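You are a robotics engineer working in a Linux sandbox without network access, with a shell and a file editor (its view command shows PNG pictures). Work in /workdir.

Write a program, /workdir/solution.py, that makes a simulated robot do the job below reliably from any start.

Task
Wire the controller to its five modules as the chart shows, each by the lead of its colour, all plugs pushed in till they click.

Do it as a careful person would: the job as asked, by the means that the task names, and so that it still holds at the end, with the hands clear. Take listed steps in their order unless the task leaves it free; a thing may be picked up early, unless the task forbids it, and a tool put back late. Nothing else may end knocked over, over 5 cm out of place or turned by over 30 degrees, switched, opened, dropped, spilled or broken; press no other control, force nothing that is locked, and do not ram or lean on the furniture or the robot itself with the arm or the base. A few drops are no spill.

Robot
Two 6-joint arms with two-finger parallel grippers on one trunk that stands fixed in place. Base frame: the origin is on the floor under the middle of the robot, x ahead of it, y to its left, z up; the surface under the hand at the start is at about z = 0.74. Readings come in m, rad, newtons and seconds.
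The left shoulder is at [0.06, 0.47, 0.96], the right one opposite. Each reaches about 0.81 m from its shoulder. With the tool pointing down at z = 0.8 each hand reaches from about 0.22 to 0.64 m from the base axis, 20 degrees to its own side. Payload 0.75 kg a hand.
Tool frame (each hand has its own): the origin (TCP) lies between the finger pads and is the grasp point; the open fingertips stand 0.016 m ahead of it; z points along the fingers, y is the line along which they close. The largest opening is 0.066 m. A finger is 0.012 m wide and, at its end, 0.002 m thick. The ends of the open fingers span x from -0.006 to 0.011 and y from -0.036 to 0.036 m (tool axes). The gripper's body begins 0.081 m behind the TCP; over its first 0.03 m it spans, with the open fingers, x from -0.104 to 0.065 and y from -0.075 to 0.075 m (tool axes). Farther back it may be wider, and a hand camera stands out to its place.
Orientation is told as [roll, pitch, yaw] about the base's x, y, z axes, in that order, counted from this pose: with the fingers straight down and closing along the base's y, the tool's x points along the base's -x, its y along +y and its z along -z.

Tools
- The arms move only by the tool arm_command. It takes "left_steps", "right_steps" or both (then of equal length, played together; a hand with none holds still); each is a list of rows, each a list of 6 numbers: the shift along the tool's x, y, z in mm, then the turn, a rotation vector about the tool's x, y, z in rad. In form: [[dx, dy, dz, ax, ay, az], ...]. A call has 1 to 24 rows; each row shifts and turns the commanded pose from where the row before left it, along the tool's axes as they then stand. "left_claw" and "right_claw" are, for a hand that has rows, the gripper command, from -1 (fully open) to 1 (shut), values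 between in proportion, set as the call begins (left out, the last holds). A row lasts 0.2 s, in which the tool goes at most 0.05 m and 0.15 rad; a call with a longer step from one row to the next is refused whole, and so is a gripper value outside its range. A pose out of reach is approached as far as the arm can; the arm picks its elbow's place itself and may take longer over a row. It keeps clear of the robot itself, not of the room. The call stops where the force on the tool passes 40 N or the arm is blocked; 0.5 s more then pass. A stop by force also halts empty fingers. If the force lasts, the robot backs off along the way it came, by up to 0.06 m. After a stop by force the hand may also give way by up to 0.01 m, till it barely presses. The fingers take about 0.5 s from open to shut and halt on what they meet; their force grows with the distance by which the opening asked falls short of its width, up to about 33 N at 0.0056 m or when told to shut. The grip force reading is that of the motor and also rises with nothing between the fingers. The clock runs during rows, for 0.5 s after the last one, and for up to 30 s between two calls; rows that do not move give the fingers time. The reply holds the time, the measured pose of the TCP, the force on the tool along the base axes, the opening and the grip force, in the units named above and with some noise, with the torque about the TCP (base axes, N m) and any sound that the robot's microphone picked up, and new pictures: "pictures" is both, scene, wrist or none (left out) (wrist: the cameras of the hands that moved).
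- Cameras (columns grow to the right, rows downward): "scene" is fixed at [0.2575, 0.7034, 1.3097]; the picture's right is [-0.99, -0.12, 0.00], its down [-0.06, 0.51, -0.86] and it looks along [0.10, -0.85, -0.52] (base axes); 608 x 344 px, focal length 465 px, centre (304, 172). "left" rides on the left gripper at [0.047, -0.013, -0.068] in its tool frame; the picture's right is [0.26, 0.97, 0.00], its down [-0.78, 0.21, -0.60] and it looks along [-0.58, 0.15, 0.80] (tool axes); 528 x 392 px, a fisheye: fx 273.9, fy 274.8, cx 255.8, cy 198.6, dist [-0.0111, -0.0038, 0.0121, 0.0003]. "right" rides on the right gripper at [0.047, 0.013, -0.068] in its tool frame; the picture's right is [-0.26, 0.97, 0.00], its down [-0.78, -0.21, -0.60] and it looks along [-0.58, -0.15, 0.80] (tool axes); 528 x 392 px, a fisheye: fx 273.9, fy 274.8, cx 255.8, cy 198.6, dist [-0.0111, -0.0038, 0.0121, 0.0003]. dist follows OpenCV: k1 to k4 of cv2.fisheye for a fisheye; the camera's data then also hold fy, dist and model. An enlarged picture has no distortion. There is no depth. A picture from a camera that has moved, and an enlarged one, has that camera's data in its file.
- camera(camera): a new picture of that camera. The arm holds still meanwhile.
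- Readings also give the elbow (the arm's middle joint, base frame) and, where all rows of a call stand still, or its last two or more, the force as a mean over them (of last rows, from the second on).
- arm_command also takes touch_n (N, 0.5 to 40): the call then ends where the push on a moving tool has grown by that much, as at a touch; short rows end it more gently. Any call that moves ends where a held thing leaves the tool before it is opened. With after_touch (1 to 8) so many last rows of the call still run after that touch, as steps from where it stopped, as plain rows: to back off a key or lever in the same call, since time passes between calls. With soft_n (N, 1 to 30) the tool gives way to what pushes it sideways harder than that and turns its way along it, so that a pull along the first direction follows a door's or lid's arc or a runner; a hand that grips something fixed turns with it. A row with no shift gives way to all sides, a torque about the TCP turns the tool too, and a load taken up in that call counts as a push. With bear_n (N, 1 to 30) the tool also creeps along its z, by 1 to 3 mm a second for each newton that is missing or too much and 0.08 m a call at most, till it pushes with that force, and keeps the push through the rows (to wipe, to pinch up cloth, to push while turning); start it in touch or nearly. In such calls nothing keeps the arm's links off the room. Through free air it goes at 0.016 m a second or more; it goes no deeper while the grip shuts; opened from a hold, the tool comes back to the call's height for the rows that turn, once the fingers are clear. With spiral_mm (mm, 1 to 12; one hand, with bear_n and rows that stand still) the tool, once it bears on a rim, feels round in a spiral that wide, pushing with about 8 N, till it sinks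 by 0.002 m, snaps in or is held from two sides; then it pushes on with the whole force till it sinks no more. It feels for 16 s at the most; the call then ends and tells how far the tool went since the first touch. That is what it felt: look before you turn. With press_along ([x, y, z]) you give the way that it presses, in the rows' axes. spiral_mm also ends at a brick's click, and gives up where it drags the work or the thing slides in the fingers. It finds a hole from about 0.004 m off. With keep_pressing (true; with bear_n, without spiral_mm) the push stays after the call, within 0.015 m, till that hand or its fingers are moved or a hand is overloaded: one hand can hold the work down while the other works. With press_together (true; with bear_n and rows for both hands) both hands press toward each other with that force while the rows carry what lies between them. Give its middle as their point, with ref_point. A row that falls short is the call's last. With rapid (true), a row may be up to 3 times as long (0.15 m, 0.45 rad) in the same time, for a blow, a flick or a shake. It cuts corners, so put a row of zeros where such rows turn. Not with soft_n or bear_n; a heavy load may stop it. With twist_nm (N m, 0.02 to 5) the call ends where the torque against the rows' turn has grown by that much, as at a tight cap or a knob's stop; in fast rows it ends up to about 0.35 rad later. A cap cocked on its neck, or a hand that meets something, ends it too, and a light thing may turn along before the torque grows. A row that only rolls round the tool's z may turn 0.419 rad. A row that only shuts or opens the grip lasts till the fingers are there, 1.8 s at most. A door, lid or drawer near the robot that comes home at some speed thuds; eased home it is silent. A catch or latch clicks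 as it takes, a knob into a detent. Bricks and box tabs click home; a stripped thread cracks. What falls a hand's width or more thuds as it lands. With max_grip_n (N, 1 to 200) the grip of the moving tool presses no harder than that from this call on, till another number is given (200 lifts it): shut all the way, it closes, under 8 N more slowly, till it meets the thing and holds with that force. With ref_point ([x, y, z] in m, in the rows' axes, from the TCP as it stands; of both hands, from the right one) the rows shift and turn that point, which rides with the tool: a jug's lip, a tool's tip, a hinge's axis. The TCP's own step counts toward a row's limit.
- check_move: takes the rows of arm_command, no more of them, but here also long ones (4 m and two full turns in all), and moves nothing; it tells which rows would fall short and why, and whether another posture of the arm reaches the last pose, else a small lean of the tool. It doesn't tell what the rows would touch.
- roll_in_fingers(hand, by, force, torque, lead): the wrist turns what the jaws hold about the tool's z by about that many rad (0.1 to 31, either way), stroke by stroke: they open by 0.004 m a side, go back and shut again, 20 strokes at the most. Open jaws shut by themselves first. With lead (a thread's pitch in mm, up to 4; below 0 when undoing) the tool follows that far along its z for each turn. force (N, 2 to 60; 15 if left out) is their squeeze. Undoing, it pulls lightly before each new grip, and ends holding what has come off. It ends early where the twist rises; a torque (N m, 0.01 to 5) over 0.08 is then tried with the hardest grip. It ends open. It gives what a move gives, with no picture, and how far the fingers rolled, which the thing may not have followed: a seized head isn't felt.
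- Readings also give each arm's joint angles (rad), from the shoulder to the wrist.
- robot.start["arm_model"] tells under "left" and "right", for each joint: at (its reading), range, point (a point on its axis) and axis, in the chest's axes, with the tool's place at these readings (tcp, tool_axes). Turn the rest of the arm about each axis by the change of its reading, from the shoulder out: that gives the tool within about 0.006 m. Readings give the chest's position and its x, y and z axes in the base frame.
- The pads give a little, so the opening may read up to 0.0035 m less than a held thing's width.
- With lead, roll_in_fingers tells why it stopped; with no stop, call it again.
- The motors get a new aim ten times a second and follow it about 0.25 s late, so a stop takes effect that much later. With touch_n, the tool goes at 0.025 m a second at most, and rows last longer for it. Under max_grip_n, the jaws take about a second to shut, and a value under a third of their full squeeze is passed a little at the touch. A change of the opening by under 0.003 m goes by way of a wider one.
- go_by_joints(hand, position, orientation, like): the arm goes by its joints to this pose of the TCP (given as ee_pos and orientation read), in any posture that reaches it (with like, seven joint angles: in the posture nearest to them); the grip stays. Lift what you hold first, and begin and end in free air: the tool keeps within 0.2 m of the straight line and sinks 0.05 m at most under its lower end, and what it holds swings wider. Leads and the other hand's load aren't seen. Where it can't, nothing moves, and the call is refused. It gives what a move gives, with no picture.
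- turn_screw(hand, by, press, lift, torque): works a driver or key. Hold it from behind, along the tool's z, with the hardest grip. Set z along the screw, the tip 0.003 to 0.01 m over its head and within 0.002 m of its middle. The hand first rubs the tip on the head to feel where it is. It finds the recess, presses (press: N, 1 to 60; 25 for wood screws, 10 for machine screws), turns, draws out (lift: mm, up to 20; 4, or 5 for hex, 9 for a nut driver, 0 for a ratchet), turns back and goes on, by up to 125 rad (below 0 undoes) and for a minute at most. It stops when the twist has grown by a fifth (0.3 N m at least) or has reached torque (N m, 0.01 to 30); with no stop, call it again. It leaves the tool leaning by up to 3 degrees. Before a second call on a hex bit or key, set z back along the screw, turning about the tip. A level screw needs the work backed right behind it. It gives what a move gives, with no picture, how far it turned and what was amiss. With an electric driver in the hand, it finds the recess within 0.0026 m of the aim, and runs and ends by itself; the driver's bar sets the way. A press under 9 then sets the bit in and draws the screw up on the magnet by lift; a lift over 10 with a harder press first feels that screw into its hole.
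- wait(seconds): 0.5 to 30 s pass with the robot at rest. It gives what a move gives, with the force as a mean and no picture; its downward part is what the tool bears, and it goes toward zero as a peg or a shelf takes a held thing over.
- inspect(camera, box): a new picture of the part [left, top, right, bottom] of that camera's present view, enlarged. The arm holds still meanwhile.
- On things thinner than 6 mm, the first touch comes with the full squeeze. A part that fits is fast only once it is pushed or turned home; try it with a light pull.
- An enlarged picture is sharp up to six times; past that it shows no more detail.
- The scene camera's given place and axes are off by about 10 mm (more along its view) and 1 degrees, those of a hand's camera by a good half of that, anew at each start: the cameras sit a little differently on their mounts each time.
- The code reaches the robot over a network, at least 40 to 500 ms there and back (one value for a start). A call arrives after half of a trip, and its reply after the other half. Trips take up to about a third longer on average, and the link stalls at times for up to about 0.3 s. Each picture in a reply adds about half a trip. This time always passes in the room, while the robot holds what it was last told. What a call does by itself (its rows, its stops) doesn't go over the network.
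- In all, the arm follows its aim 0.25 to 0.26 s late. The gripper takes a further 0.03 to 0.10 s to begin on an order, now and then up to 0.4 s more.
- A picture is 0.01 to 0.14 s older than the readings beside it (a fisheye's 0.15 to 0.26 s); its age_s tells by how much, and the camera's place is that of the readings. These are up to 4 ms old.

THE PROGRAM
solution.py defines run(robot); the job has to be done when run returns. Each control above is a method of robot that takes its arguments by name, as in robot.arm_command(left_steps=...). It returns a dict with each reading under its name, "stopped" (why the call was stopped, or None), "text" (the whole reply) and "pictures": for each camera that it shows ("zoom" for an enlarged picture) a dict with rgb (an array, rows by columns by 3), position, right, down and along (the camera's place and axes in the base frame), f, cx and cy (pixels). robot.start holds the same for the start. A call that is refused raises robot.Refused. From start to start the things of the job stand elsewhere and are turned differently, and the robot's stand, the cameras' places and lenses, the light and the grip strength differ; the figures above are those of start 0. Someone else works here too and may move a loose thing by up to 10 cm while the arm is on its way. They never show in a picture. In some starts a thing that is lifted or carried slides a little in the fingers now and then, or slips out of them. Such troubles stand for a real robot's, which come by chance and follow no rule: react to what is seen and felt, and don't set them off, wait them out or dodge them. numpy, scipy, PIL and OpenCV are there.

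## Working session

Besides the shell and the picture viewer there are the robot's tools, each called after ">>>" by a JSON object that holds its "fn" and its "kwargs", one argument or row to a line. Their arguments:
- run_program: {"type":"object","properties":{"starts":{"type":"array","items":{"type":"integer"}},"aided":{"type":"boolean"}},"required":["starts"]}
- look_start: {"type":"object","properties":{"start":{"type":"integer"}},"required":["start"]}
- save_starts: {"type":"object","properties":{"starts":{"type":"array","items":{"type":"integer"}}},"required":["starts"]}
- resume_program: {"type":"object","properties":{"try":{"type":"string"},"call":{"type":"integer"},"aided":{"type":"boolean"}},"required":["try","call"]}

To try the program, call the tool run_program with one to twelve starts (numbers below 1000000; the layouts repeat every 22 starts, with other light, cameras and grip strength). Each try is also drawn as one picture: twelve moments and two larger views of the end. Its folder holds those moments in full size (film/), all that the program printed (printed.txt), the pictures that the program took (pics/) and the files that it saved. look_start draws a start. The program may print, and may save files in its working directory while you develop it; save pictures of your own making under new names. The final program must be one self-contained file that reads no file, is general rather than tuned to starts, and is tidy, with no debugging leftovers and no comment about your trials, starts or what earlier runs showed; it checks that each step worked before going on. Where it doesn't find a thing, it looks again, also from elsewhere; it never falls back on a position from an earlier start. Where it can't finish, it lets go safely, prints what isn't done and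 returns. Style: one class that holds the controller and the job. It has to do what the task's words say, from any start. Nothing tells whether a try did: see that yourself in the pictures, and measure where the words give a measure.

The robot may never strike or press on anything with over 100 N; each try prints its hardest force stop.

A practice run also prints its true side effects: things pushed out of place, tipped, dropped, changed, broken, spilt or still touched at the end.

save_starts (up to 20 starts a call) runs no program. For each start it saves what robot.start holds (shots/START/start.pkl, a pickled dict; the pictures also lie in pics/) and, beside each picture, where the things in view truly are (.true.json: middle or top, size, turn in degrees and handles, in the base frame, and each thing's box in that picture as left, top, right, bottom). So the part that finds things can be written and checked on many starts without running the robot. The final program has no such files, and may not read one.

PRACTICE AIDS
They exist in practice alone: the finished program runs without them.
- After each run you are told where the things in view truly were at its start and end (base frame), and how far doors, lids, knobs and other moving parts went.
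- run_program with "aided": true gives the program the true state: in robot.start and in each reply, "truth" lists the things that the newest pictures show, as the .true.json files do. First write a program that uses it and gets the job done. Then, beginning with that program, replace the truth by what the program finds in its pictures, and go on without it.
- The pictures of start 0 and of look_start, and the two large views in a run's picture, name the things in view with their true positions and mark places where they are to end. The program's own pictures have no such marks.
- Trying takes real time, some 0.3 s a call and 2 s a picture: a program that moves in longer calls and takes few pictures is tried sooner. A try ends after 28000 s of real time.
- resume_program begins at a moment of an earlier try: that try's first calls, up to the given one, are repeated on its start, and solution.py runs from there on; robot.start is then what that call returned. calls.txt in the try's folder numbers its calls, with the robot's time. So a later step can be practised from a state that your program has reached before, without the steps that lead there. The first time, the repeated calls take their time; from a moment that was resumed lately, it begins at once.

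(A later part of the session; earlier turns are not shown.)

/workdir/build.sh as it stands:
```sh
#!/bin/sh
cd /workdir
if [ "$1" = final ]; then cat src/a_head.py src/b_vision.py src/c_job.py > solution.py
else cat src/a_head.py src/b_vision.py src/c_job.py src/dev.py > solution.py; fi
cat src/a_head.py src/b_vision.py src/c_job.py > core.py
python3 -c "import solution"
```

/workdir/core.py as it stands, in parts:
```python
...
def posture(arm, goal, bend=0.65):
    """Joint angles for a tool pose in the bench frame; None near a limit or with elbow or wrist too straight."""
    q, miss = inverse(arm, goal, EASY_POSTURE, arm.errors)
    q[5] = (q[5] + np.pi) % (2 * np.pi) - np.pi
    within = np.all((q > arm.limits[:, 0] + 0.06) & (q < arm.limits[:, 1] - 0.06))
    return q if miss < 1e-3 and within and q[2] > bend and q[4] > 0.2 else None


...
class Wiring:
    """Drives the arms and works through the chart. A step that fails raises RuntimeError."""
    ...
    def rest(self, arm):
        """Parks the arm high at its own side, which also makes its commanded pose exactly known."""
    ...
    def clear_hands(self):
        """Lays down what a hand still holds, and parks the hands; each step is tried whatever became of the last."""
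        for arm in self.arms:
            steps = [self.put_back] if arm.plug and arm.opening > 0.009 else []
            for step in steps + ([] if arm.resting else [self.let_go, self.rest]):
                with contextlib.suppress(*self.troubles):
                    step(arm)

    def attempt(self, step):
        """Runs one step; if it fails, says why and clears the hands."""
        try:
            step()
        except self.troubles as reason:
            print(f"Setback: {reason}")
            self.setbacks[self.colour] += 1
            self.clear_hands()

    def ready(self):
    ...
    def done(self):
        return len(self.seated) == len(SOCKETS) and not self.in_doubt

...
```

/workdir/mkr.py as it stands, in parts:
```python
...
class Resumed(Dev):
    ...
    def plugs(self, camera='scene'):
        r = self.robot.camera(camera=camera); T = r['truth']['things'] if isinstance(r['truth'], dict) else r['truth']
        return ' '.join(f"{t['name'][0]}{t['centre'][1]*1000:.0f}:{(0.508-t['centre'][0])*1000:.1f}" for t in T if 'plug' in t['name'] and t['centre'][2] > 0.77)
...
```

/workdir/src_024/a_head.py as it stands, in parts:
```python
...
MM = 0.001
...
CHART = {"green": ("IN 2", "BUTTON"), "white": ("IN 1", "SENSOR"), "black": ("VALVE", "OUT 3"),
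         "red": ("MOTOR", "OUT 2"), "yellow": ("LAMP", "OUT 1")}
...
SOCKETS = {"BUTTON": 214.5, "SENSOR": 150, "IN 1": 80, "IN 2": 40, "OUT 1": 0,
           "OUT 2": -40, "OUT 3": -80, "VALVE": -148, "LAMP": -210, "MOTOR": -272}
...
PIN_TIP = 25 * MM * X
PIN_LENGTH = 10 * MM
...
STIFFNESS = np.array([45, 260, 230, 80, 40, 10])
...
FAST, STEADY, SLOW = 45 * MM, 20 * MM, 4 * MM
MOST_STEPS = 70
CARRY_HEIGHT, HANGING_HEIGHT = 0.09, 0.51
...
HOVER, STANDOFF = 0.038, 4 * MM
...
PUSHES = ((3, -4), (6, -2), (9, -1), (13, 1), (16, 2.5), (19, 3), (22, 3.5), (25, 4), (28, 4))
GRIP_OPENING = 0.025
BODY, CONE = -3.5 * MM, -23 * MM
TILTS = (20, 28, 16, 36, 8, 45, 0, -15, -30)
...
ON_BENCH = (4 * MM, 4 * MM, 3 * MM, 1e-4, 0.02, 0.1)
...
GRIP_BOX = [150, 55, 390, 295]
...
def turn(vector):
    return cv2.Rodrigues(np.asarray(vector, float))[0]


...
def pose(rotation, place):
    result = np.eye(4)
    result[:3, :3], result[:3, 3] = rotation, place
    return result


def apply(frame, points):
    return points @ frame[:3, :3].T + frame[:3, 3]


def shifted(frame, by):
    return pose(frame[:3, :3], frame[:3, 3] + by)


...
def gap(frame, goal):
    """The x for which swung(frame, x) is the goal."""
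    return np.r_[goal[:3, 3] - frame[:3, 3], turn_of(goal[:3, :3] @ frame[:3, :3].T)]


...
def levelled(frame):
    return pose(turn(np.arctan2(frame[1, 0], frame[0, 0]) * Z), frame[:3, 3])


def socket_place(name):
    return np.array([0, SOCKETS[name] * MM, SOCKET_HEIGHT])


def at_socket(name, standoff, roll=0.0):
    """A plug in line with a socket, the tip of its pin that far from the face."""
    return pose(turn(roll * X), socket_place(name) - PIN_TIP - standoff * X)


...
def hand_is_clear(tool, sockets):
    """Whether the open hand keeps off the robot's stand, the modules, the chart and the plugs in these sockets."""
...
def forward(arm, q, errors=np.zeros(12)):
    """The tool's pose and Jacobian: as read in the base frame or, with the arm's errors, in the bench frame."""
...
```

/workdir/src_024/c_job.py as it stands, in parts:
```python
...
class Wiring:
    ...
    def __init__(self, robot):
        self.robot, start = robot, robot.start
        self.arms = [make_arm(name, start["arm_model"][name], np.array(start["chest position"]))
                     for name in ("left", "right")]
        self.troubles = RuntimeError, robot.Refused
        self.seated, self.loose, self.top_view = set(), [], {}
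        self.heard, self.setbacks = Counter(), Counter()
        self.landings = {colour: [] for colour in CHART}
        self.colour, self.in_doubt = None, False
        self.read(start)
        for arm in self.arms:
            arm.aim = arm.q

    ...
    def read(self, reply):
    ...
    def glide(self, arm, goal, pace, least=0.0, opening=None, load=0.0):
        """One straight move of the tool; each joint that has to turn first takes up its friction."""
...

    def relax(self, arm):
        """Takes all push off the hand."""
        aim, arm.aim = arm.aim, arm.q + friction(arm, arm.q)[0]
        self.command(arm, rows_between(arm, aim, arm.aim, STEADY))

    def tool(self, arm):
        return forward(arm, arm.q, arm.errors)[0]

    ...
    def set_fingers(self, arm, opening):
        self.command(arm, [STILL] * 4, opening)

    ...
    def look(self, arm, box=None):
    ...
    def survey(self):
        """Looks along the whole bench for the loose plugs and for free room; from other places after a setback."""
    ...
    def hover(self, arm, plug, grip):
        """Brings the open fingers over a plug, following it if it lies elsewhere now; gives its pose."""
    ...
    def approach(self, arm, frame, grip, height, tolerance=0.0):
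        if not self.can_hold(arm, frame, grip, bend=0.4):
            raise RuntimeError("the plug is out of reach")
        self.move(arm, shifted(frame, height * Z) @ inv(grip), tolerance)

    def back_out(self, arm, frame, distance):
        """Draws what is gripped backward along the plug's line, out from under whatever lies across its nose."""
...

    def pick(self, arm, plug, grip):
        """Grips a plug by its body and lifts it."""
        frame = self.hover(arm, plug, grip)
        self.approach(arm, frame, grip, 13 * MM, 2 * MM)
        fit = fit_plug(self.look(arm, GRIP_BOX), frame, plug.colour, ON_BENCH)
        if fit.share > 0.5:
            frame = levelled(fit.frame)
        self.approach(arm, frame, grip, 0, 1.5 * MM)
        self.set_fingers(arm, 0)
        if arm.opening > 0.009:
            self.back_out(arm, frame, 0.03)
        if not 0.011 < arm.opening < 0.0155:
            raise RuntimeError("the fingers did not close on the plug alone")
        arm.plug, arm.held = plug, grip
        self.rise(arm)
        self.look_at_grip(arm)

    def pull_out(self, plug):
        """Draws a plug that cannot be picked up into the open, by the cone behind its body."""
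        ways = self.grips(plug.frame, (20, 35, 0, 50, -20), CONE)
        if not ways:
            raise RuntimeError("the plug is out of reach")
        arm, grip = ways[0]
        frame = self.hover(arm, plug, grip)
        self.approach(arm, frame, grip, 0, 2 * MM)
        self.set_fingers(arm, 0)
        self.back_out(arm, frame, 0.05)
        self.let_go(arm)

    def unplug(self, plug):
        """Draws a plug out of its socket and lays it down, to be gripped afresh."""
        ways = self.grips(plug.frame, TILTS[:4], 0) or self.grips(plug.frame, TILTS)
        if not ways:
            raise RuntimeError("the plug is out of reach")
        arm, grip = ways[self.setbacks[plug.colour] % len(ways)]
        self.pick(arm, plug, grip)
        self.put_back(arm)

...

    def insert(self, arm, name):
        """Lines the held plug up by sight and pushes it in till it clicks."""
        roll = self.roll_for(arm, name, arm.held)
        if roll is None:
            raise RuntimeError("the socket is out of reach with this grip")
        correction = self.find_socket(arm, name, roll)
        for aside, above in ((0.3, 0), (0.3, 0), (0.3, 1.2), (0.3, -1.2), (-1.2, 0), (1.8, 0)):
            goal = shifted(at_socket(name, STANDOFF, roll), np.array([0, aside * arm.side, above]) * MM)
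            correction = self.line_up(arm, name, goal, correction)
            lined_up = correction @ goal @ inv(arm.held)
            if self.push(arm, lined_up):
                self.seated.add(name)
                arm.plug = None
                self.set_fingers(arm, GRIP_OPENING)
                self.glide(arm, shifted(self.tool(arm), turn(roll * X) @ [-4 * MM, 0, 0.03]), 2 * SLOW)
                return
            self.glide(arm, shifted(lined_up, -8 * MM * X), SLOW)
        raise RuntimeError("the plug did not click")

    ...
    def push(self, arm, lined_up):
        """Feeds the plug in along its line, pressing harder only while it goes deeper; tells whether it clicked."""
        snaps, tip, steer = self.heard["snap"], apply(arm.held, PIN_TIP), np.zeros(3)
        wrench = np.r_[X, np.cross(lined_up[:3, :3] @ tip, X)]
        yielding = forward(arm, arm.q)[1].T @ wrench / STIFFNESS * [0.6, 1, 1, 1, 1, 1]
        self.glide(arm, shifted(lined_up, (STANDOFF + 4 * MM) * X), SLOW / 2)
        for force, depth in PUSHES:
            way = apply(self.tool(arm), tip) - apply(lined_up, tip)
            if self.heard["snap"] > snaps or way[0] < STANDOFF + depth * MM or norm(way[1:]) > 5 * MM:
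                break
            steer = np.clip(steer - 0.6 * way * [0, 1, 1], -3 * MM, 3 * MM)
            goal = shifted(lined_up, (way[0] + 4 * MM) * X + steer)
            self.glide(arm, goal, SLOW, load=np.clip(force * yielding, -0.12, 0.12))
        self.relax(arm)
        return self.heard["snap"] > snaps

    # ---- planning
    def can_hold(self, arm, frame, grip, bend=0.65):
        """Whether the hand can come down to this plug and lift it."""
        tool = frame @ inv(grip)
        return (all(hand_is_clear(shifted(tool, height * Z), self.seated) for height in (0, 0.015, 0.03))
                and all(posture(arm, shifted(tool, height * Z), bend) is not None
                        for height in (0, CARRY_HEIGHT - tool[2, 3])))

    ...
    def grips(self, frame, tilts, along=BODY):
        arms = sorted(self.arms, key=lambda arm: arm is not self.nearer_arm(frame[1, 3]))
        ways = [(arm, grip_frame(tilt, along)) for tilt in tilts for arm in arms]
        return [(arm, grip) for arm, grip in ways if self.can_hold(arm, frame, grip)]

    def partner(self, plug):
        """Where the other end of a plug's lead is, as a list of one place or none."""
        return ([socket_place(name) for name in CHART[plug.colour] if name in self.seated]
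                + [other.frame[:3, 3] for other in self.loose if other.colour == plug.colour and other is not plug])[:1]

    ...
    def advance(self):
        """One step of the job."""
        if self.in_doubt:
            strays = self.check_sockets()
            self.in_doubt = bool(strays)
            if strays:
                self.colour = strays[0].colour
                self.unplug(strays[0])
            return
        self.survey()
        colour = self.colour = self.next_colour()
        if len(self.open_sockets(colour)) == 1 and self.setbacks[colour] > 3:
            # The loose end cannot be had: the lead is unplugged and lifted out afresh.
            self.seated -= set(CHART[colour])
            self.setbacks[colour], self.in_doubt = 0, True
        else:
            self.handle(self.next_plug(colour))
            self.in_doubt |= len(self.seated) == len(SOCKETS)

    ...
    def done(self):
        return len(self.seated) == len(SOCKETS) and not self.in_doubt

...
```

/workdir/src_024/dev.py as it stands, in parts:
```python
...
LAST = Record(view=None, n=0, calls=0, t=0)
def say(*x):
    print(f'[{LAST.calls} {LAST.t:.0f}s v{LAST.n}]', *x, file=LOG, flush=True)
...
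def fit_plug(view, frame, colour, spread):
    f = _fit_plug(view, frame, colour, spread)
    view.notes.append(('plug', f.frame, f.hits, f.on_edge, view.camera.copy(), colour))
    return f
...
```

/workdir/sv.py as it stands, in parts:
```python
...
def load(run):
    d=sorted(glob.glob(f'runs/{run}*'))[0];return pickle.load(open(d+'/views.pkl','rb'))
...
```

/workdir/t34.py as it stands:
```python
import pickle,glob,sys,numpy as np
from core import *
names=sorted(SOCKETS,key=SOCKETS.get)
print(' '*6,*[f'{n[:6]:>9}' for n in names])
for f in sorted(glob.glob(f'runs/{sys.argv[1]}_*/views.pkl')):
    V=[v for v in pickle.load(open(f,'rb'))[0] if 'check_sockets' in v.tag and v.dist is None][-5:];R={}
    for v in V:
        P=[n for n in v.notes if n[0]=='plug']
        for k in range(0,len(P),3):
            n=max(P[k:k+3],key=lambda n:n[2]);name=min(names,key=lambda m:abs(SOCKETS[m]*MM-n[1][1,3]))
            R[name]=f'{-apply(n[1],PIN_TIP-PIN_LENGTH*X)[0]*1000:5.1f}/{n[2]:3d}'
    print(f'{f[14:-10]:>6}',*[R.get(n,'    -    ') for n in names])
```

```bash
cd /workdir && cat > t41.py <<'E'
import glob,re,collections,numpy as np
c=collections.defaultdict(list)
for f in glob.glob('runs/024_*/log.txt'):
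    k=0
    for l in open(f):
        m=re.search(r' push .* F \[(.*)\]',l)
        if m:
            F=np.array(eval(m[1])); c[k].append(np.linalg.norm(F)); k+=1
        elif 'HEARD' not in l: k=0
for k in sorted(c): print(k,len(c[k]),np.percentile(c[k],[50,90,100]).round(1))
E
python3 t41.py; python3 t34.py 024 | tail -15
```

```text
0 126 [10.2 13.6 15.8]
1 126 [13.5 17.6 19.8]
2 125 [15.5 19.6 23.1]
3 124 [17.  22.1 26.7]
4 118 [ 5.8 23.9 29.6]
5 50 [ 3.6  7.1 29.4]
6 4 [19.  28.6 29. ]
7 1 [28.6 28.6 28.6]
8 1 [2.4 2.4 2.4]
           MOTOR      LAMP     VALVE     OUT 3     OUT 2     OUT 1      IN 2      IN 1    SENSOR    BUTTON
    66  -2.5/ 41  -1.7/ 45  -2.1/ 42  -0.8/ 36  -0.1/ 37  -1.4/ 45  -0.4/ 43  -1.3/ 44  -4.3/ 36  -1.9/ 44
    69  -2.0/ 43  -1.6/ 45  -0.9/ 43  -1.3/ 37   0.8/ 45  -0.6/ 43   1.3/ 44  -0.7/ 45  -1.0/ 44  -0.3/ 45
    70  -3.2/ 41  -2.3/ 45  -0.9/ 43  -1.4/ 38   1.0/ 45  -0.3/ 45  -0.2/ 44   0.9/ 45  -4.3/ 39  -2.5/ 44
    72  -3.0/ 44  -2.8/ 44   0.5/ 41  -2.3/ 40  -2.1/ 41  -1.3/ 43  -2.5/ 40  -0.9/ 37   0.5/ 38  -1.9/ 45
    76  -2.5/ 42  -2.6/ 45  -1.1/ 43   1.2/ 33   0.6/ 47   0.8/ 43   0.6/ 44  -2.1/ 45  -3.8/ 43  -2.2/ 45
    79  -3.0/ 45  -3.8/ 45  -0.6/ 42  -1.7/ 36   1.0/ 44   0.3/ 45   1.0/ 45   0.8/ 45  -2.2/ 37  -1.2/ 45
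    81  -2.5/ 43  -2.3/ 45  -1.3/ 34  -1.7/ 34   0.5/ 44   1.1/ 45   0.0/ 44   1.5/ 45  -1.4/ 42  -0.5/ 44
    82  -2.3/ 32  -1.8/ 44  -0.1/ 41  -2.3/ 37  -0.9/ 43  -1.2/ 45   0.6/ 46  -0.7/ 45   0.9/ 42   1.0/ 45
    83  -1.9/ 44  -1.0/ 45  -1.2/ 43  -0.6/ 35   0.7/ 44  -0.8/ 44  -1.3/ 45   0.3/ 45  -2.7/ 42  -2.8/ 45
    85  -3.6/ 43  -3.7/ 42  -1.3/ 41  -1.9/ 36  -0.3/ 41  -0.8/ 44  -1.2/ 34   0.3/ 44  -1.4/ 43  -1.7/ 43
    87  -2.8/ 44  -2.0/ 45  -0.8/ 41  -0.7/ 33  -0.1/ 45   0.3/ 45  -0.2/ 44  -1.4/ 45  -0.7/ 42  -1.0/ 45
```

```bash
cd /workdir && python3 - <<'E'
import re
p='src/c_job.py'; s=open(p).read()
def rep(a,b):
    global s
    assert s.count(a)==1,(s.count(a),a)
    s=s.replace(a,b)
rep('''        self.colour, self.in_doubt = None, False
''','''        self.colour, self.in_doubt, self.to_press = None, False, []
''')
rep('''    def relax(self, arm):''','''    def bear(self, arm, goal, force):
        """A short move in which the soft joints also put this force on the held plug's pin, along the sockets."""
        wrench = np.r_[X, np.cross(goal[:3, :3] @ apply(arm.held, PIN_TIP), X)]
        yielding = forward(arm, arm.q)[1].T @ wrench / STIFFNESS * [0.6, 1, 1, 1, 1, 1]
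        self.glide(arm, goal, SLOW, load=np.clip(force * yielding, -0.12, 0.12))

    def relax(self, arm):''')
rep('''    def pick(self, arm, plug, grip):
        """Grips a plug by its body and lifts it."""
        frame = self.hover(arm, plug, grip)
        self.approach(arm, frame, grip, 13 * MM, 2 * MM)
        fit = fit_plug(self.look(arm, GRIP_BOX), frame, plug.colour, ON_BENCH)
        if fit.share > 0.5:
            frame = levelled(fit.frame)
        self.approach(arm, frame, grip, 0, 1.5 * MM)
        self.set_fingers(arm, 0)
        if arm.opening > 0.009:
            self.back_out(arm, frame, 0.03)
        if not 0.011 < arm.opening < 0.0155:
            raise RuntimeError("the fingers did not close on the plug alone")
        arm.plug, arm.held = plug, grip
''','''    def take_hold(self, arm, plug, grip):
        """Closes the fingers on a plug's body; gives the plug's pose."""
        frame = self.hover(arm, plug, grip)
        self.approach(arm, frame, grip, 13 * MM, 2 * MM)
        fit = fit_plug(self.look(arm, GRIP_BOX), frame, plug.colour, ON_BENCH)
        if fit.hits < 10:
            raise RuntimeError("the plug is not under the fingers")
        if fit.share > 0.5:
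            frame = levelled(fit.frame)
        self.approach(arm, frame, grip, 0, 1.5 * MM)
        self.set_fingers(arm, 0)
        arm.held = grip
        return frame

    def check_hold(self, arm):
        if not 0.011 < arm.opening < 0.0155:
            raise RuntimeError("the fingers did not close on the plug alone")

    def pick(self, arm, plug, grip):
        """Grips a plug and lifts it."""
        frame = self.take_hold(arm, plug, grip)
        if arm.opening > 0.009:
            self.back_out(arm, frame, 0.03)
        self.check_hold(arm)
        arm.plug = plug
''')
rep('''                self.seated.add(name)
                arm.plug = None
                self.set_fingers(arm, GRIP_OPENING)
                self.glide(arm, shifted(self.tool(arm), turn(roll * X) @ [-4 * MM, 0, 0.03]), 2 * SLOW)
                return
''','''                self.seated.add(name)
                self.leave_seated(arm, roll)
                return
            self.relax(arm)
''')
rep('''        wrench = np.r_[X, np.cross(lined_up[:3, :3] @ tip, X)]
        yielding = forward(arm, arm.q)[1].T @ wrench / STIFFNESS * [0.6, 1, 1, 1, 1, 1]
        self.glide(arm, shifted(lined_up, (STANDOFF''','''        self.glide(arm, shifted(lined_up, (STANDOFF''')
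rep('''            goal = shifted(lined_up, (way[0] + 4 * MM) * X + steer)
            self.glide(arm, goal, SLOW, load=np.clip(force * yielding, -0.12, 0.12))
        self.relax(arm)
        return self.heard["snap"] > snaps
''','''            self.bear(arm, shifted(lined_up, (way[0] + 4 * MM) * X + steer), force)
        return self.heard["snap"] > snaps

    def leave_seated(self, arm, roll=0.0):
        """Presses a plug that has clicked to the bottom of its socket, and takes the hand away."""
        self.bear(arm, shifted(self.tool(arm), 3 * MM * X), HOME_FORCE)
        self.relax(arm)
        arm.plug = None
        self.set_fingers(arm, GRIP_OPENING)
        self.glide(arm, shifted(self.tool(arm), turn(roll * X) @ [-4 * MM, 0, 0.03]), 2 * SLOW)

    def press_home(self, name):
        """Presses a seated plug once more, since a tug at its lead may have eased it back without a sound."""
        colour = next(colour for colour in CHART if name in CHART[colour])
        plug = Record(colour=colour, frame=at_socket(name, MM - PIN_LENGTH))
        arm, grip = self.choose_grip(plug.frame, TILTS, BODY, PRESS_TRIES - 1 - self.to_press.count(name))
        self.take_hold(arm, plug, grip)
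        self.check_hold(arm)
        self.bear(arm, shifted(self.tool(arm), 3 * MM * X), 0.6 * HOME_FORCE)
        self.leave_seated(arm)
        self.to_press = [other for other in self.to_press if other != name]
''')
rep('''        ways = self.grips(plug.frame, (20, 35, 0, 50, -20), CONE)
        if not ways:
            raise RuntimeError("the plug is out of reach")
        arm, grip = ways[0]
''','''        arm, grip = self.choose_grip(plug.frame, (20, 35, 0, 50, -20), CONE)
''')
rep('''        ways = self.grips(plug.frame, TILTS[:4], 0) or self.grips(plug.frame, TILTS)
        if not ways:
            raise RuntimeError("the plug is out of reach")
        arm, grip = ways[self.setbacks[plug.colour] % len(ways)]
''','''        along = 0 if self.grips(plug.frame, TILTS[:4], 0) else BODY
        arm, grip = self.choose_grip(plug.frame, TILTS, along, self.setbacks[plug.colour] % 4)
''')
rep('''        tool = frame @ inv(grip)
        return (all(hand_is_clear(shifted(tool, height * Z), self.seated) for height in (0, 0.015, 0.03))''','''        tool = frame @ inv(grip)
        others = [name for name in self.seated if norm(socket_place(name) - frame[:3, 3]) > 0.028]
        return (all(hand_is_clear(shifted(tool, height * Z), others) for height in (0, 0.015, 0.03))''')
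rep('''    def partner(self, plug):''','''    def choose_grip(self, frame, tilts, along, tries=0):
        """The best arm and grip for a plug, or a later one after so many tries."""
        ways = self.grips(frame, tilts, along)
        if not ways:
            raise RuntimeError("the plug is out of reach")
        return ways[tries % len(ways)]

    def partner(self, plug):''')
rep('''                self.unplug(strays[0])
            return
        self.survey()
''','''                self.unplug(strays[0])
        elif len(self.seated) < len(SOCKETS):
            self.to_press = list(SOCKETS) * PRESS_TRIES
            self.wire()
        else:
            self.press_home(self.to_press.pop(0))

    def wire(self):
        self.survey()
''')
rep('''return len(self.seated) == len(SOCKETS) and not self.in_doubt''','''return len(self.seated) == len(SOCKETS) and not self.in_doubt and not self.to_press''')
open(p,'w').write(s)
p='src/a_head.py'; s=open(p).read()
rep('MOST_STEPS = 70','MOST_STEPS, PRESS_TRIES = 100, 3')
rep('GRIP_OPENING = 0.025','HOME_FORCE = 13\nGRIP_OPENING = 0.025')
open(p,'w').write(s)
p='src/dev.py'; s=open(p).read()
rep('''    def insert(self, arm, name):''','''    def press_home(self, name):
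        say('PRESS', name.replace(' ', '')); super().press_home(name)
    def bear(self, arm, goal, force):
        t = self.tool(arm); super().bear(arm, goal, force)
        if not self.pushing: say('   bear', round(force), gap(t, self.tool(arm))[:3] * 1000, 'F', LAST.reply[arm.name + '_contact_force'])
    def insert(self, arm, name):''')
open(p,'w').write(s)
E
sh build.sh && cat t29.py | head -50
```

```text
# offline planning test on the true layouts
import pickle,numpy as np,time,sys
from core import *
from multiprocessing import Pool
L=pickle.load(open('tmp/layouts.pkl','rb'))
FIX={20:0.14,21:0.09,17:-0.01}
class R:
    class Refused(Exception): pass
def go(s):
    y0,T=L[s]
    y0=FIX.get(s,y0);r=R();r.start=pickle.load(open(f'shots/{s}/start.pkl','rb'));w=Wiring(r)
    for a in w.arms: a.errors[9:]=[-0.523,-y0,-0.74]
    w.loose=[Record(colour=t['name'].split()[0],frame=lying(t['centre'][0]-0.523,t['centre'][1]-y0,np.radians(t['yaw']+90)),score=1) for t in T if 'plug' in t['name']]
    w.top_view={n:np.full(CELLS.shape[:2],float(n=='bench')) for n in ['bench',*CHART]}
    out=[];t0=time.time();b=lambda f:f'({f[0,3]*1000:.0f},{f[1,3]*1000:.0f}'+(f',{np.degrees(np.arctan2(f[1,0],f[0,0])):.0f})' if abs(f[1,0])>0.01 else ')')
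    def pick(arm,plug,grip): arm.plug=plug;w.tilt=round(np.degrees(np.arcsin(grip[2,0])));arm.held=grip
    def insert(arm,name): w.seated.add(name);w.loose=[p for p in w.loose if p is not arm.plug];r=round(abs(np.degrees(w.roll_for(arm,name,arm.held)))) if w.seated.discard(name) is None else 0;w.seated.add(name);out.append(name.replace(' ','')[:4]+('' if w.tilt==20 else f'/{w.tilt}')+(f'r{r}' if r else ''))
    def lay(arm,spot): out.append(f'{arm.plug.colour[0]}>{b(spot)}');arm.plug.frame=spot
    def pull(plug): out.append('PULL'+plug.colour[0]+b(plug.frame));plug.frame=shifted(plug.frame,-0.05*plug.frame[:3,0])
    def clear(arm,plug,landing,goal):
        Wiring.draw_clear(w,arm,plug,landing,goal)
        for p in w.loose:
            if p.colour==plug.colour and p is not plug: p.frame=landing
        out.append(f'|{plug.colour[0]}{arm.name[0]}^{b(landing)}')
    w.move=lambda *a: None; w.draw_clear=clear; w.survey=lambda: None
    w.pick,w.insert,w.lay_down,w.pull_out=pick,insert,lay,pull
    try:
        for _ in range(25):
            if len(w.seated)==10: break
            w.advance()
    except RuntimeError as e: out.append(str(e))
    return f"{s} {y0} {' '.join(out)} {time.time()-t0:.0f}s"
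if __name__=='__main__':
    for l in Pool(4).imap(go,L): print(l)
```

```bash
cd /workdir && python3 - <<'E'
p='src/c_job.py'; s=open(p).read()
def rep(a,b):
    global s
    assert s.count(a)==1,(s.count(a),a)
    s=s.replace(a,b)
rep('''        self.bear(arm, shifted(self.tool(arm), 3 * MM * X), HOME_FORCE)
        self.relax(arm)
        arm.plug = None
''','''        arm.plug = None
        self.bear(arm, shifted(self.tool(arm), 3 * MM * X), HOME_FORCE)
        self.relax(arm)
''')
rep('''            self.setbacks[self.colour] += 1
            self.clear_hands()''','''            self.setbacks[self.colour] += 1
            self.in_doubt |= len(self.seated) == len(SOCKETS)
            self.clear_hands()''')
open(p,'w').write(s)
E
sh build.sh; cat > t42.py <<'E'
import pickle,numpy as np
from core import *
class R:
    class Refused(Exception): pass
r=R();r.start=pickle.load(open('shots/0/start.pkl','rb'));w=Wiring(r);w.seated=set(SOCKETS)
for x0 in (0.515,0.53):
  for y0 in (-0.01,0.04,0.09,0.14):
    for a in w.arms: a.errors[9:]=[-x0,-y0,-0.74]
    out=[]
    for n in SOCKETS:
        f=at_socket(n,MM-PIN_LENGTH); g=w.grips(f,TILTS)
        out.append(n[:4]+':'+','.join(f'{a.name[0]}{np.degrees(np.arcsin(h[2,0])):.0f}({posture(a,f@inv(h))[2]:.1f})' for a,h in g[:2])+f'#{len(g)}')
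    print(x0,y0,' '.join(out))
E
python3 t42.py
```

```text
0.515 -0.01 BUTT:l20(1.7),l28(1.8)#5 SENS:l20(1.4),l28(1.6)#5 IN 1:l20(1.1),l28(1.3)#5 IN 2:l20(0.9),l28(1.0)#7 OUT :r20(0.7),r28(0.9)#7 OUT :r20(1.0),r28(1.1)#5 OUT :r20(1.2),r28(1.3)#5 VALV:r20(1.5),r28(1.6)#5 LAMP:r20(1.7),r28(1.8)#5 MOTO:r20(1.8),r28(2.0)#5
0.515 0.04 BUTT:l20(1.8),l28(1.9)#5 SENS:l20(1.6),l28(1.7)#5 IN 1:l20(1.4),l28(1.5)#5 IN 2:l20(1.2),l28(1.3)#5 OUT :l20(0.9),l28(1.1)#5 OUT :l28(0.8),r28(0.8)#6 OUT :r20(0.9),r28(1.1)#5 VALV:r20(1.3),r28(1.4)#5 LAMP:r20(1.5),r28(1.7)#5 MOTO:r20(1.7),r28(1.8)#5
0.515 0.09 BUTT:l20(1.9),l28(2.0)#5 SENS:l20(1.8),l28(1.9)#5 IN 1:l20(1.5),l28(1.7)#5 IN 2:l20(1.4),l28(1.5)#5 OUT :l20(1.2),l28(1.3)#5 OUT :l20(1.0),l28(1.1)#5 OUT :l20(0.7),l28(0.9)#7 VALV:r20(1.1),r28(1.2)#5 LAMP:r20(1.4),r28(1.5)#5 MOTO:r20(1.6),r28(1.7)#5
0.515 0.14 BUTT:l20(2.0),l28(2.1)#5 SENS:l20(1.9),l28(2.0)#5 IN 1:l20(1.7),l28(1.8)#5 IN 2:l20(1.6),l28(1.7)#5 OUT :l20(1.4),l28(1.6)#5 OUT :l20(1.3),l28(1.4)#5 OUT :l20(1.1),l28(1.2)#5 VALV:r28(0.9),l28(0.7)#6 LAMP:r20(1.1),r28(1.3)#5 MOTO:r20(1.4),r28(1.5)#5
0.53 -0.01 BUTT:l20(1.6),l28(1.7)#5 SENS:l20(1.4),l28(1.5)#5 IN 1:l20(1.0),l28(1.2)#5 IN 2:l20(0.8),l28(0.9)#5 OUT :r28(0.8),r36(0.9)#5 OUT :r20(0.9),r28(1.1)#5 OUT :r20(1.2),r28(1.3)#5 VALV:r20(1.4),r28(1.6)#5 LAMP:r20(1.6),r28(1.8)#5 MOTO:r20(1.8),r28(1.9)#5
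0.53 0.04 BUTT:l20(1.7),l28(1.8)#5 SENS:l20(1.6),l28(1.7)#5 IN 1:l20(1.3),l28(1.4)#5 IN 2:l20(1.1),l28(1.2)#5 OUT :l20(0.8),l28(1.0)#5 OUT :l28(0.7),r28(0.7)#6 OUT :r20(0.8),r28(1.0)#5 VALV:r20(1.2),r28(1.4)#5 LAMP:r20(1.5),r28(1.6)#5 MOTO:r20(1.7),r28(1.8)#5
0.53 0.09 BUTT:l20(1.8),l28(1.9)#5 SENS:l20(1.7),l28(1.8)#5 IN 1:l20(1.5),l28(1.6)#5 IN 2:l20(1.3),l28(1.5)#5 OUT :l20(1.2),l28(1.3)#5 OUT :l20(0.9),l28(1.1)#5 OUT :l28(0.8),l36(0.9)#5 VALV:r20(1.0),r28(1.1)#5 LAMP:r20(1.3),r28(1.4)#5 MOTO:r20(1.5),r28(1.6)#5
0.53 0.14 BUTT:l20(1.9),l28(2.0)#4 SENS:l20(1.8),l28(1.9)#5 IN 1:l20(1.6),l28(1.8)#5 IN 2:l20(1.5),l28(1.6)#5 OUT :l20(1.4),l28(1.5)#5 OUT :l20(1.2),l28(1.3)#5 OUT :l20(1.0),l28(1.1)#5 VALV:r28(0.8),r36(0.9)#5 LAMP:r20(1.0),r28(1.2)#5 MOTO:r20(1.3),r28(1.5)#5
```

```bash
cd /workdir && head -3 runs/025_start72/calls.txt | cut -c1-150; tail -2 runs/024_start72/calls.txt | cut -c1-150; cat > e7.py <<'E'
class Exp(Resumed):
    def work(self):
        self.seated = set(SOCKETS); self.heard['snap'] = 10; self.to_press = list(SOCKETS) * PRESS_TRIES
        for arm in self.arms: self.rest(arm)
        say(self.plugs())
        for _ in range(20):
            if not self.done(): self.attempt(self.advance)
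        self.clear_hands(); say(self.plugs())
E
python3 mkr.py 024_start72 e7.py
```

```text
1 1.3 s go_by_joints
2 3.0 s go_by_joints
3 5.6 s arm_command
562 958.3 s arm_command
563 960.1 s go_by_joints
```

>>> {"fn": "resume_program", "kwargs": {
  "try": "024_start72",
  "call": 563,
  "aided": true
}}

```text
start 72: the program ran to its end; ended at 965 s after 4 calls; force stops 0; side effects: none; picture: runs/026_start72/film.png
truly, at the start (base frame, m): green lead middle [0.267, 0.116, 0.744]; green plug middle [0.371, 0.176, 0.748], turned -73.0 degrees; green plug middle [0.381, 0.094, 0.748], turned -83.0 degrees; white lead middle [0.258, -0.046, 0.743]; white plug middle [0.36, 0.006, 0.747], turned -77.0 degrees; white plug middle [0.373, -0.046, 0.747], turned -77.0 degrees; black lead middle [0.375, -0.068, 0.743]; black plug middle [0.484, -0.024, 0.747], turned -111.0 degrees; black plug middle [0.465, -0.074, 0.747], turned -111.0 degrees; yellow lead middle [0.376, 0.156, 0.744]; yellow plug middle [0.463, 0.231, 0.747], turned -64.0 degrees; yellow plug middle [0.489, 0.181, 0.747], turned -64.0 degrees; red lead middle [0.366, 0.112, 0.744]; red plug middle [0.481, 0.135, 0.748], turned -91.0 degrees; red plug middle [0.475, 0.082, 0.747], turned -88.0 degrees; top cover middle [0.433, -0.305, 0.747], turned -90.0 degrees
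truly, at the end (base frame, m): green lead middle [0.409, 0.21, 0.77]; green plug middle [0.507, 0.13, 0.781], turned 91.0 degrees; green plug middle [0.508, 0.305, 0.782], turned -90.0 degrees; white lead middle [0.396, 0.205, 0.772]; white plug middle [0.505, 0.17, 0.782], turned 90.0 degrees; white plug middle [0.504, 0.24, 0.781], turned -89.0 degrees; black lead middle [0.43, -0.067, 0.757]; black plug middle [0.508, 0.01, 0.782], turned -89.0 degrees; black plug middle [0.505, -0.057, 0.781], turned -91.0 degrees; yellow lead middle [0.411, -0.013, 0.759]; yellow plug middle [0.507, 0.09, 0.781], turned -90.0 degrees; yellow plug middle [0.507, -0.12, 0.781], turned -89.0 degrees; red lead middle [0.415, -0.065, 0.759]; red plug middle [0.508, 0.05, 0.782], turned -90.0 degrees; red plug middle [0.507, -0.182, 0.782], turned -90.0 degrees; lamp core middle [0.343, -0.405, 0.752], turned -90.0 degrees
^^^^^^^^^^^^^^^^
  File "solution.py", line 1381, in approach
    say('   approach', brief(frame), round(height * 1000), max([n[2] for n in self.views[-1].notes] or [0]))
                                                                              ~~~~~~~~~~^^^^
IndexError: list index out of range

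seated 10 {'snap': 10, 'pop': 0} setbacks 0 4s
```

```bash
cd /workdir && sed -i 's/max(\[n\[2\] for n in self.views\[-1\].notes\] or \[0\]))$/max([n[2] for v in self.views[-1:] for n in v.notes] or [0]))/' src/dev.py && python3 mkr.py 024_start72 e7.py
```

```text
(no output)
```

>>> {"fn": "resume_program", "kwargs": {
  "try": "024_start72",
  "call": 563,
  "aided": true
}}

```text
start 72: the program ran to its end; ended at 1176 s after 125 calls; force stops 0; side effects: none; picture: runs/027_start72/film.png
truly, at the start (base frame, m): green lead middle [0.267, 0.116, 0.744]; green plug middle [0.371, 0.176, 0.748], turned -73.0 degrees; green plug middle [0.381, 0.094, 0.748], turned -83.0 degrees; white lead middle [0.258, -0.046, 0.743]; white plug middle [0.36, 0.006, 0.747], turned -77.0 degrees; white plug middle [0.373, -0.046, 0.747], turned -77.0 degrees; black lead middle [0.375, -0.068, 0.743]; black plug middle [0.484, -0.024, 0.747], turned -111.0 degrees; black plug middle [0.465, -0.074, 0.747], turned -111.0 degrees; yellow lead middle [0.376, 0.156, 0.744]; yellow plug middle [0.463, 0.231, 0.747], turned -64.0 degrees; yellow plug middle [0.489, 0.181, 0.747], turned -64.0 degrees; red lead middle [0.366, 0.112, 0.744]; red plug middle [0.481, 0.135, 0.748], turned -91.0 degrees; red plug middle [0.475, 0.082, 0.747], turned -88.0 degrees; top cover middle [0.433, -0.305, 0.747], turned -90.0 degrees
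truly, at the end (base frame, m): green lead middle [0.409, 0.209, 0.771]; green plug middle [0.508, 0.13, 0.781], turned 91.0 degrees; green plug middle [0.508, 0.305, 0.782], turned -90.0 degrees; white lead middle [0.399, 0.205, 0.772]; white plug middle [0.508, 0.17, 0.781], turned 91.0 degrees; white plug middle [0.507, 0.24, 0.781], turned -89.0 degrees; black lead middle [0.43, -0.068, 0.758]; black plug middle [0.508, 0.01, 0.782], turned -88.0 degrees; black plug middle [0.507, -0.058, 0.781], turned -91.0 degrees; yellow lead middle [0.411, -0.012, 0.758]; yellow plug middle [0.508, 0.09, 0.781], turned -90.0 degrees; yellow plug middle [0.507, -0.12, 0.781], turned -90.0 degrees; red lead middle [0.416, -0.066, 0.759]; red plug middle [0.508, 0.05, 0.782], turned -90.0 degrees; red plug middle [0.508, -0.182, 0.782], turned -90.0 degrees; lamp core middle [0.343, -0.405, 0.752], turned -90.0 degrees
seated 10 {'snap': 10, 'pop': 0} setbacks 0 183s
```

```bash
cd /workdir && cut -c1-150 runs/027_start72/log.txt | grep -v "approach.* 13 " | sed -E 's/^\[[0-9]+ [0-9]+s (v[0-9]+)\] +/\1 /'
```

```text
v0 g130:1.0 g305:0.0 w170:3.0 w240:4.0 b10:0.0 b-57:3.0 y90:1.0 y-120:1.0 r50:0.0 r-182:1.0
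v0 PRESS BUTTON
v1 approach (-15,215,43 yaw 1) 0 51
v1 closed 0.0133
v1 bear 8 [ 0.5 -0.2 -0.2] F [-20.4, 3.9, 7.7]
v1 bear 13 [ 0.2 -0.1 -0.3] F [-26.9, 4.9, 12.5]
v1 PRESS SENSOR
v2 approach (-19,150,43 yaw 1) 0 52
v2 closed 0.0133
v2 bear 8 [ 3.7  0.3 -0. ] F [-15.0, 4.3, 3.2]
v2 bear 13 [ 0.4  0.1 -0.3] F [-26.7, 6.4, 7.9]
v2 PRESS IN1
v3 approach (-17,81,44 yaw -1) 0 51
v3 closed 0.0137
v3 bear 8 [ 2.2 -0.3 -0. ] F [-15.6, 4.8, 4.1]
v3 bear 13 [ 0.5 -0.4 -0. ] F [-25.6, 8.4, 6.1]
v3 PRESS IN2
v4 approach (-15,41,43 yaw -0) 0 51
v4 closed 0.0133
v4 bear 8 [ 0.6 -0.5 -0.4] F [-24.7, 11.5, 7.1]
v4 bear 13 [ 0.3 -0.1 -0.1] F [-29.4, 12.1, 7.3]
v4 PRESS OUT1
v4 move off [-1.8 -2.2 -0.1] tries 4
v5 approach (-15,1,43 yaw 0) 0 51
v5 closed 0.0137
v5 bear 8 [ 0.8 -0.1  0.3] F [-19.9, 11.8, 5.1]
v5 bear 13 [ 0.5 -0.2 -0. ] F [-26.7, 8.8, 8.9]
v5 PRESS OUT2
v6 approach (-15,-39,43 yaw 0) 0 52
v6 closed 0.0137
v6 bear 8 [ 1.2  0.1 -0.4] F [-19.8, 9.4, 6.2]
v6 bear 13 [1.  0.1 0.3] F [-28.3, 14.0, 6.0]
v6 PRESS OUT3
v7 approach (-13,-79,42 yaw 0) 0 51
v7 closed 0.0133
v7 bear 8 [ 0.5 -0.1  0.2] F [-18.4, 8.8, 5.6]
v7 bear 13 [ 0.4 -0.2 -0.2] F [-31.4, 19.6, 8.7]
v7 PRESS VALVE
v8 approach (-17,-147,42 yaw -2) 0 52
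v8 closed 0.0133
v8 bear 8 [ 2.   0.5 -0.1] F [-15.8, -8.9, 2.1]
v8 bear 13 [0.8 0.7 0.1] F [-30.9, -17.9, 5.9]
v8 PRESS LAMP
v9 approach (-16,-209,43 yaw 0) 0 51
v9 closed 0.0137
v9 bear 8 [0.9 0.7 0.1] F [-22.3, -11.5, 5.6]
v9 bear 13 [ 0.2  0.2 -0.2] F [-25.4, -11.3, 7.4]
v9 PRESS MOTOR
v10 approach (-16,-271,43 yaw -0) 0 52
v10 closed 0.0133
v10 bear 8 [1.4 0.4 0. ] F [-21.6, -10.0, 6.6]
v10 bear 13 [ 0.3  0.3 -0.2] F [-30.8, -11.4, 9.3]
v10 g130:0.0 g305:0.0 w170:0.0 w240:1.0 b10:0.0 b-58:1.0 y90:0.0 y-120:1.0 r50:0.0 r-182:0.0
v10 END ['BUTTON', 'IN 1', 'IN 2', 'LAMP', 'MOTOR', 'OUT 1', 'OUT 2', 'OUT 3', 'SENSOR', 'VALVE'] {'snap': 10, 'pop': 0} 183s real, 3s cpu
```

```bash
cd /workdir && sed -i 's/^HOME_FORCE = 13/HOME_FORCE = 11/' src/a_head.py && sh build.sh final && awk 'length>120{print FILENAME":"FNR": "length}' src/a_head.py src/b_vision.py src/c_job.py; python3 -m pyflakes solution.py 2>&1 | head; python3 - <<'E'
import ast,re
s=open('solution.py').read(); t=ast.parse(s)
names=[n.name for n in ast.walk(t) if isinstance(n,ast.FunctionDef)]+[x.id for n in t.body if isinstance(n,ast.Assign) for tg in n.targets for x in ast.walk(tg) if isinstance(x,ast.Name)]
print([n for n in names if len(re.findall(r'\b'+n+r'\b',s))<2])
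E
```

```text
src/a_head.py:185: 128
src/b_vision.py:187: 123
src/b_vision.py:254: 121
src/b_vision.py:326: 121
src/c_job.py:134: 121
src/c_job.py:165: 126
src/c_job.py:213: 121
src/c_job.py:226: 125
src/c_job.py:332: 122
src/c_job.py:497: 122
src/c_job.py:510: 128
src/c_job.py:522: 126
src/c_job.py:641: 122
python3.13: No module named pyflakes
['run', '__init__']
```

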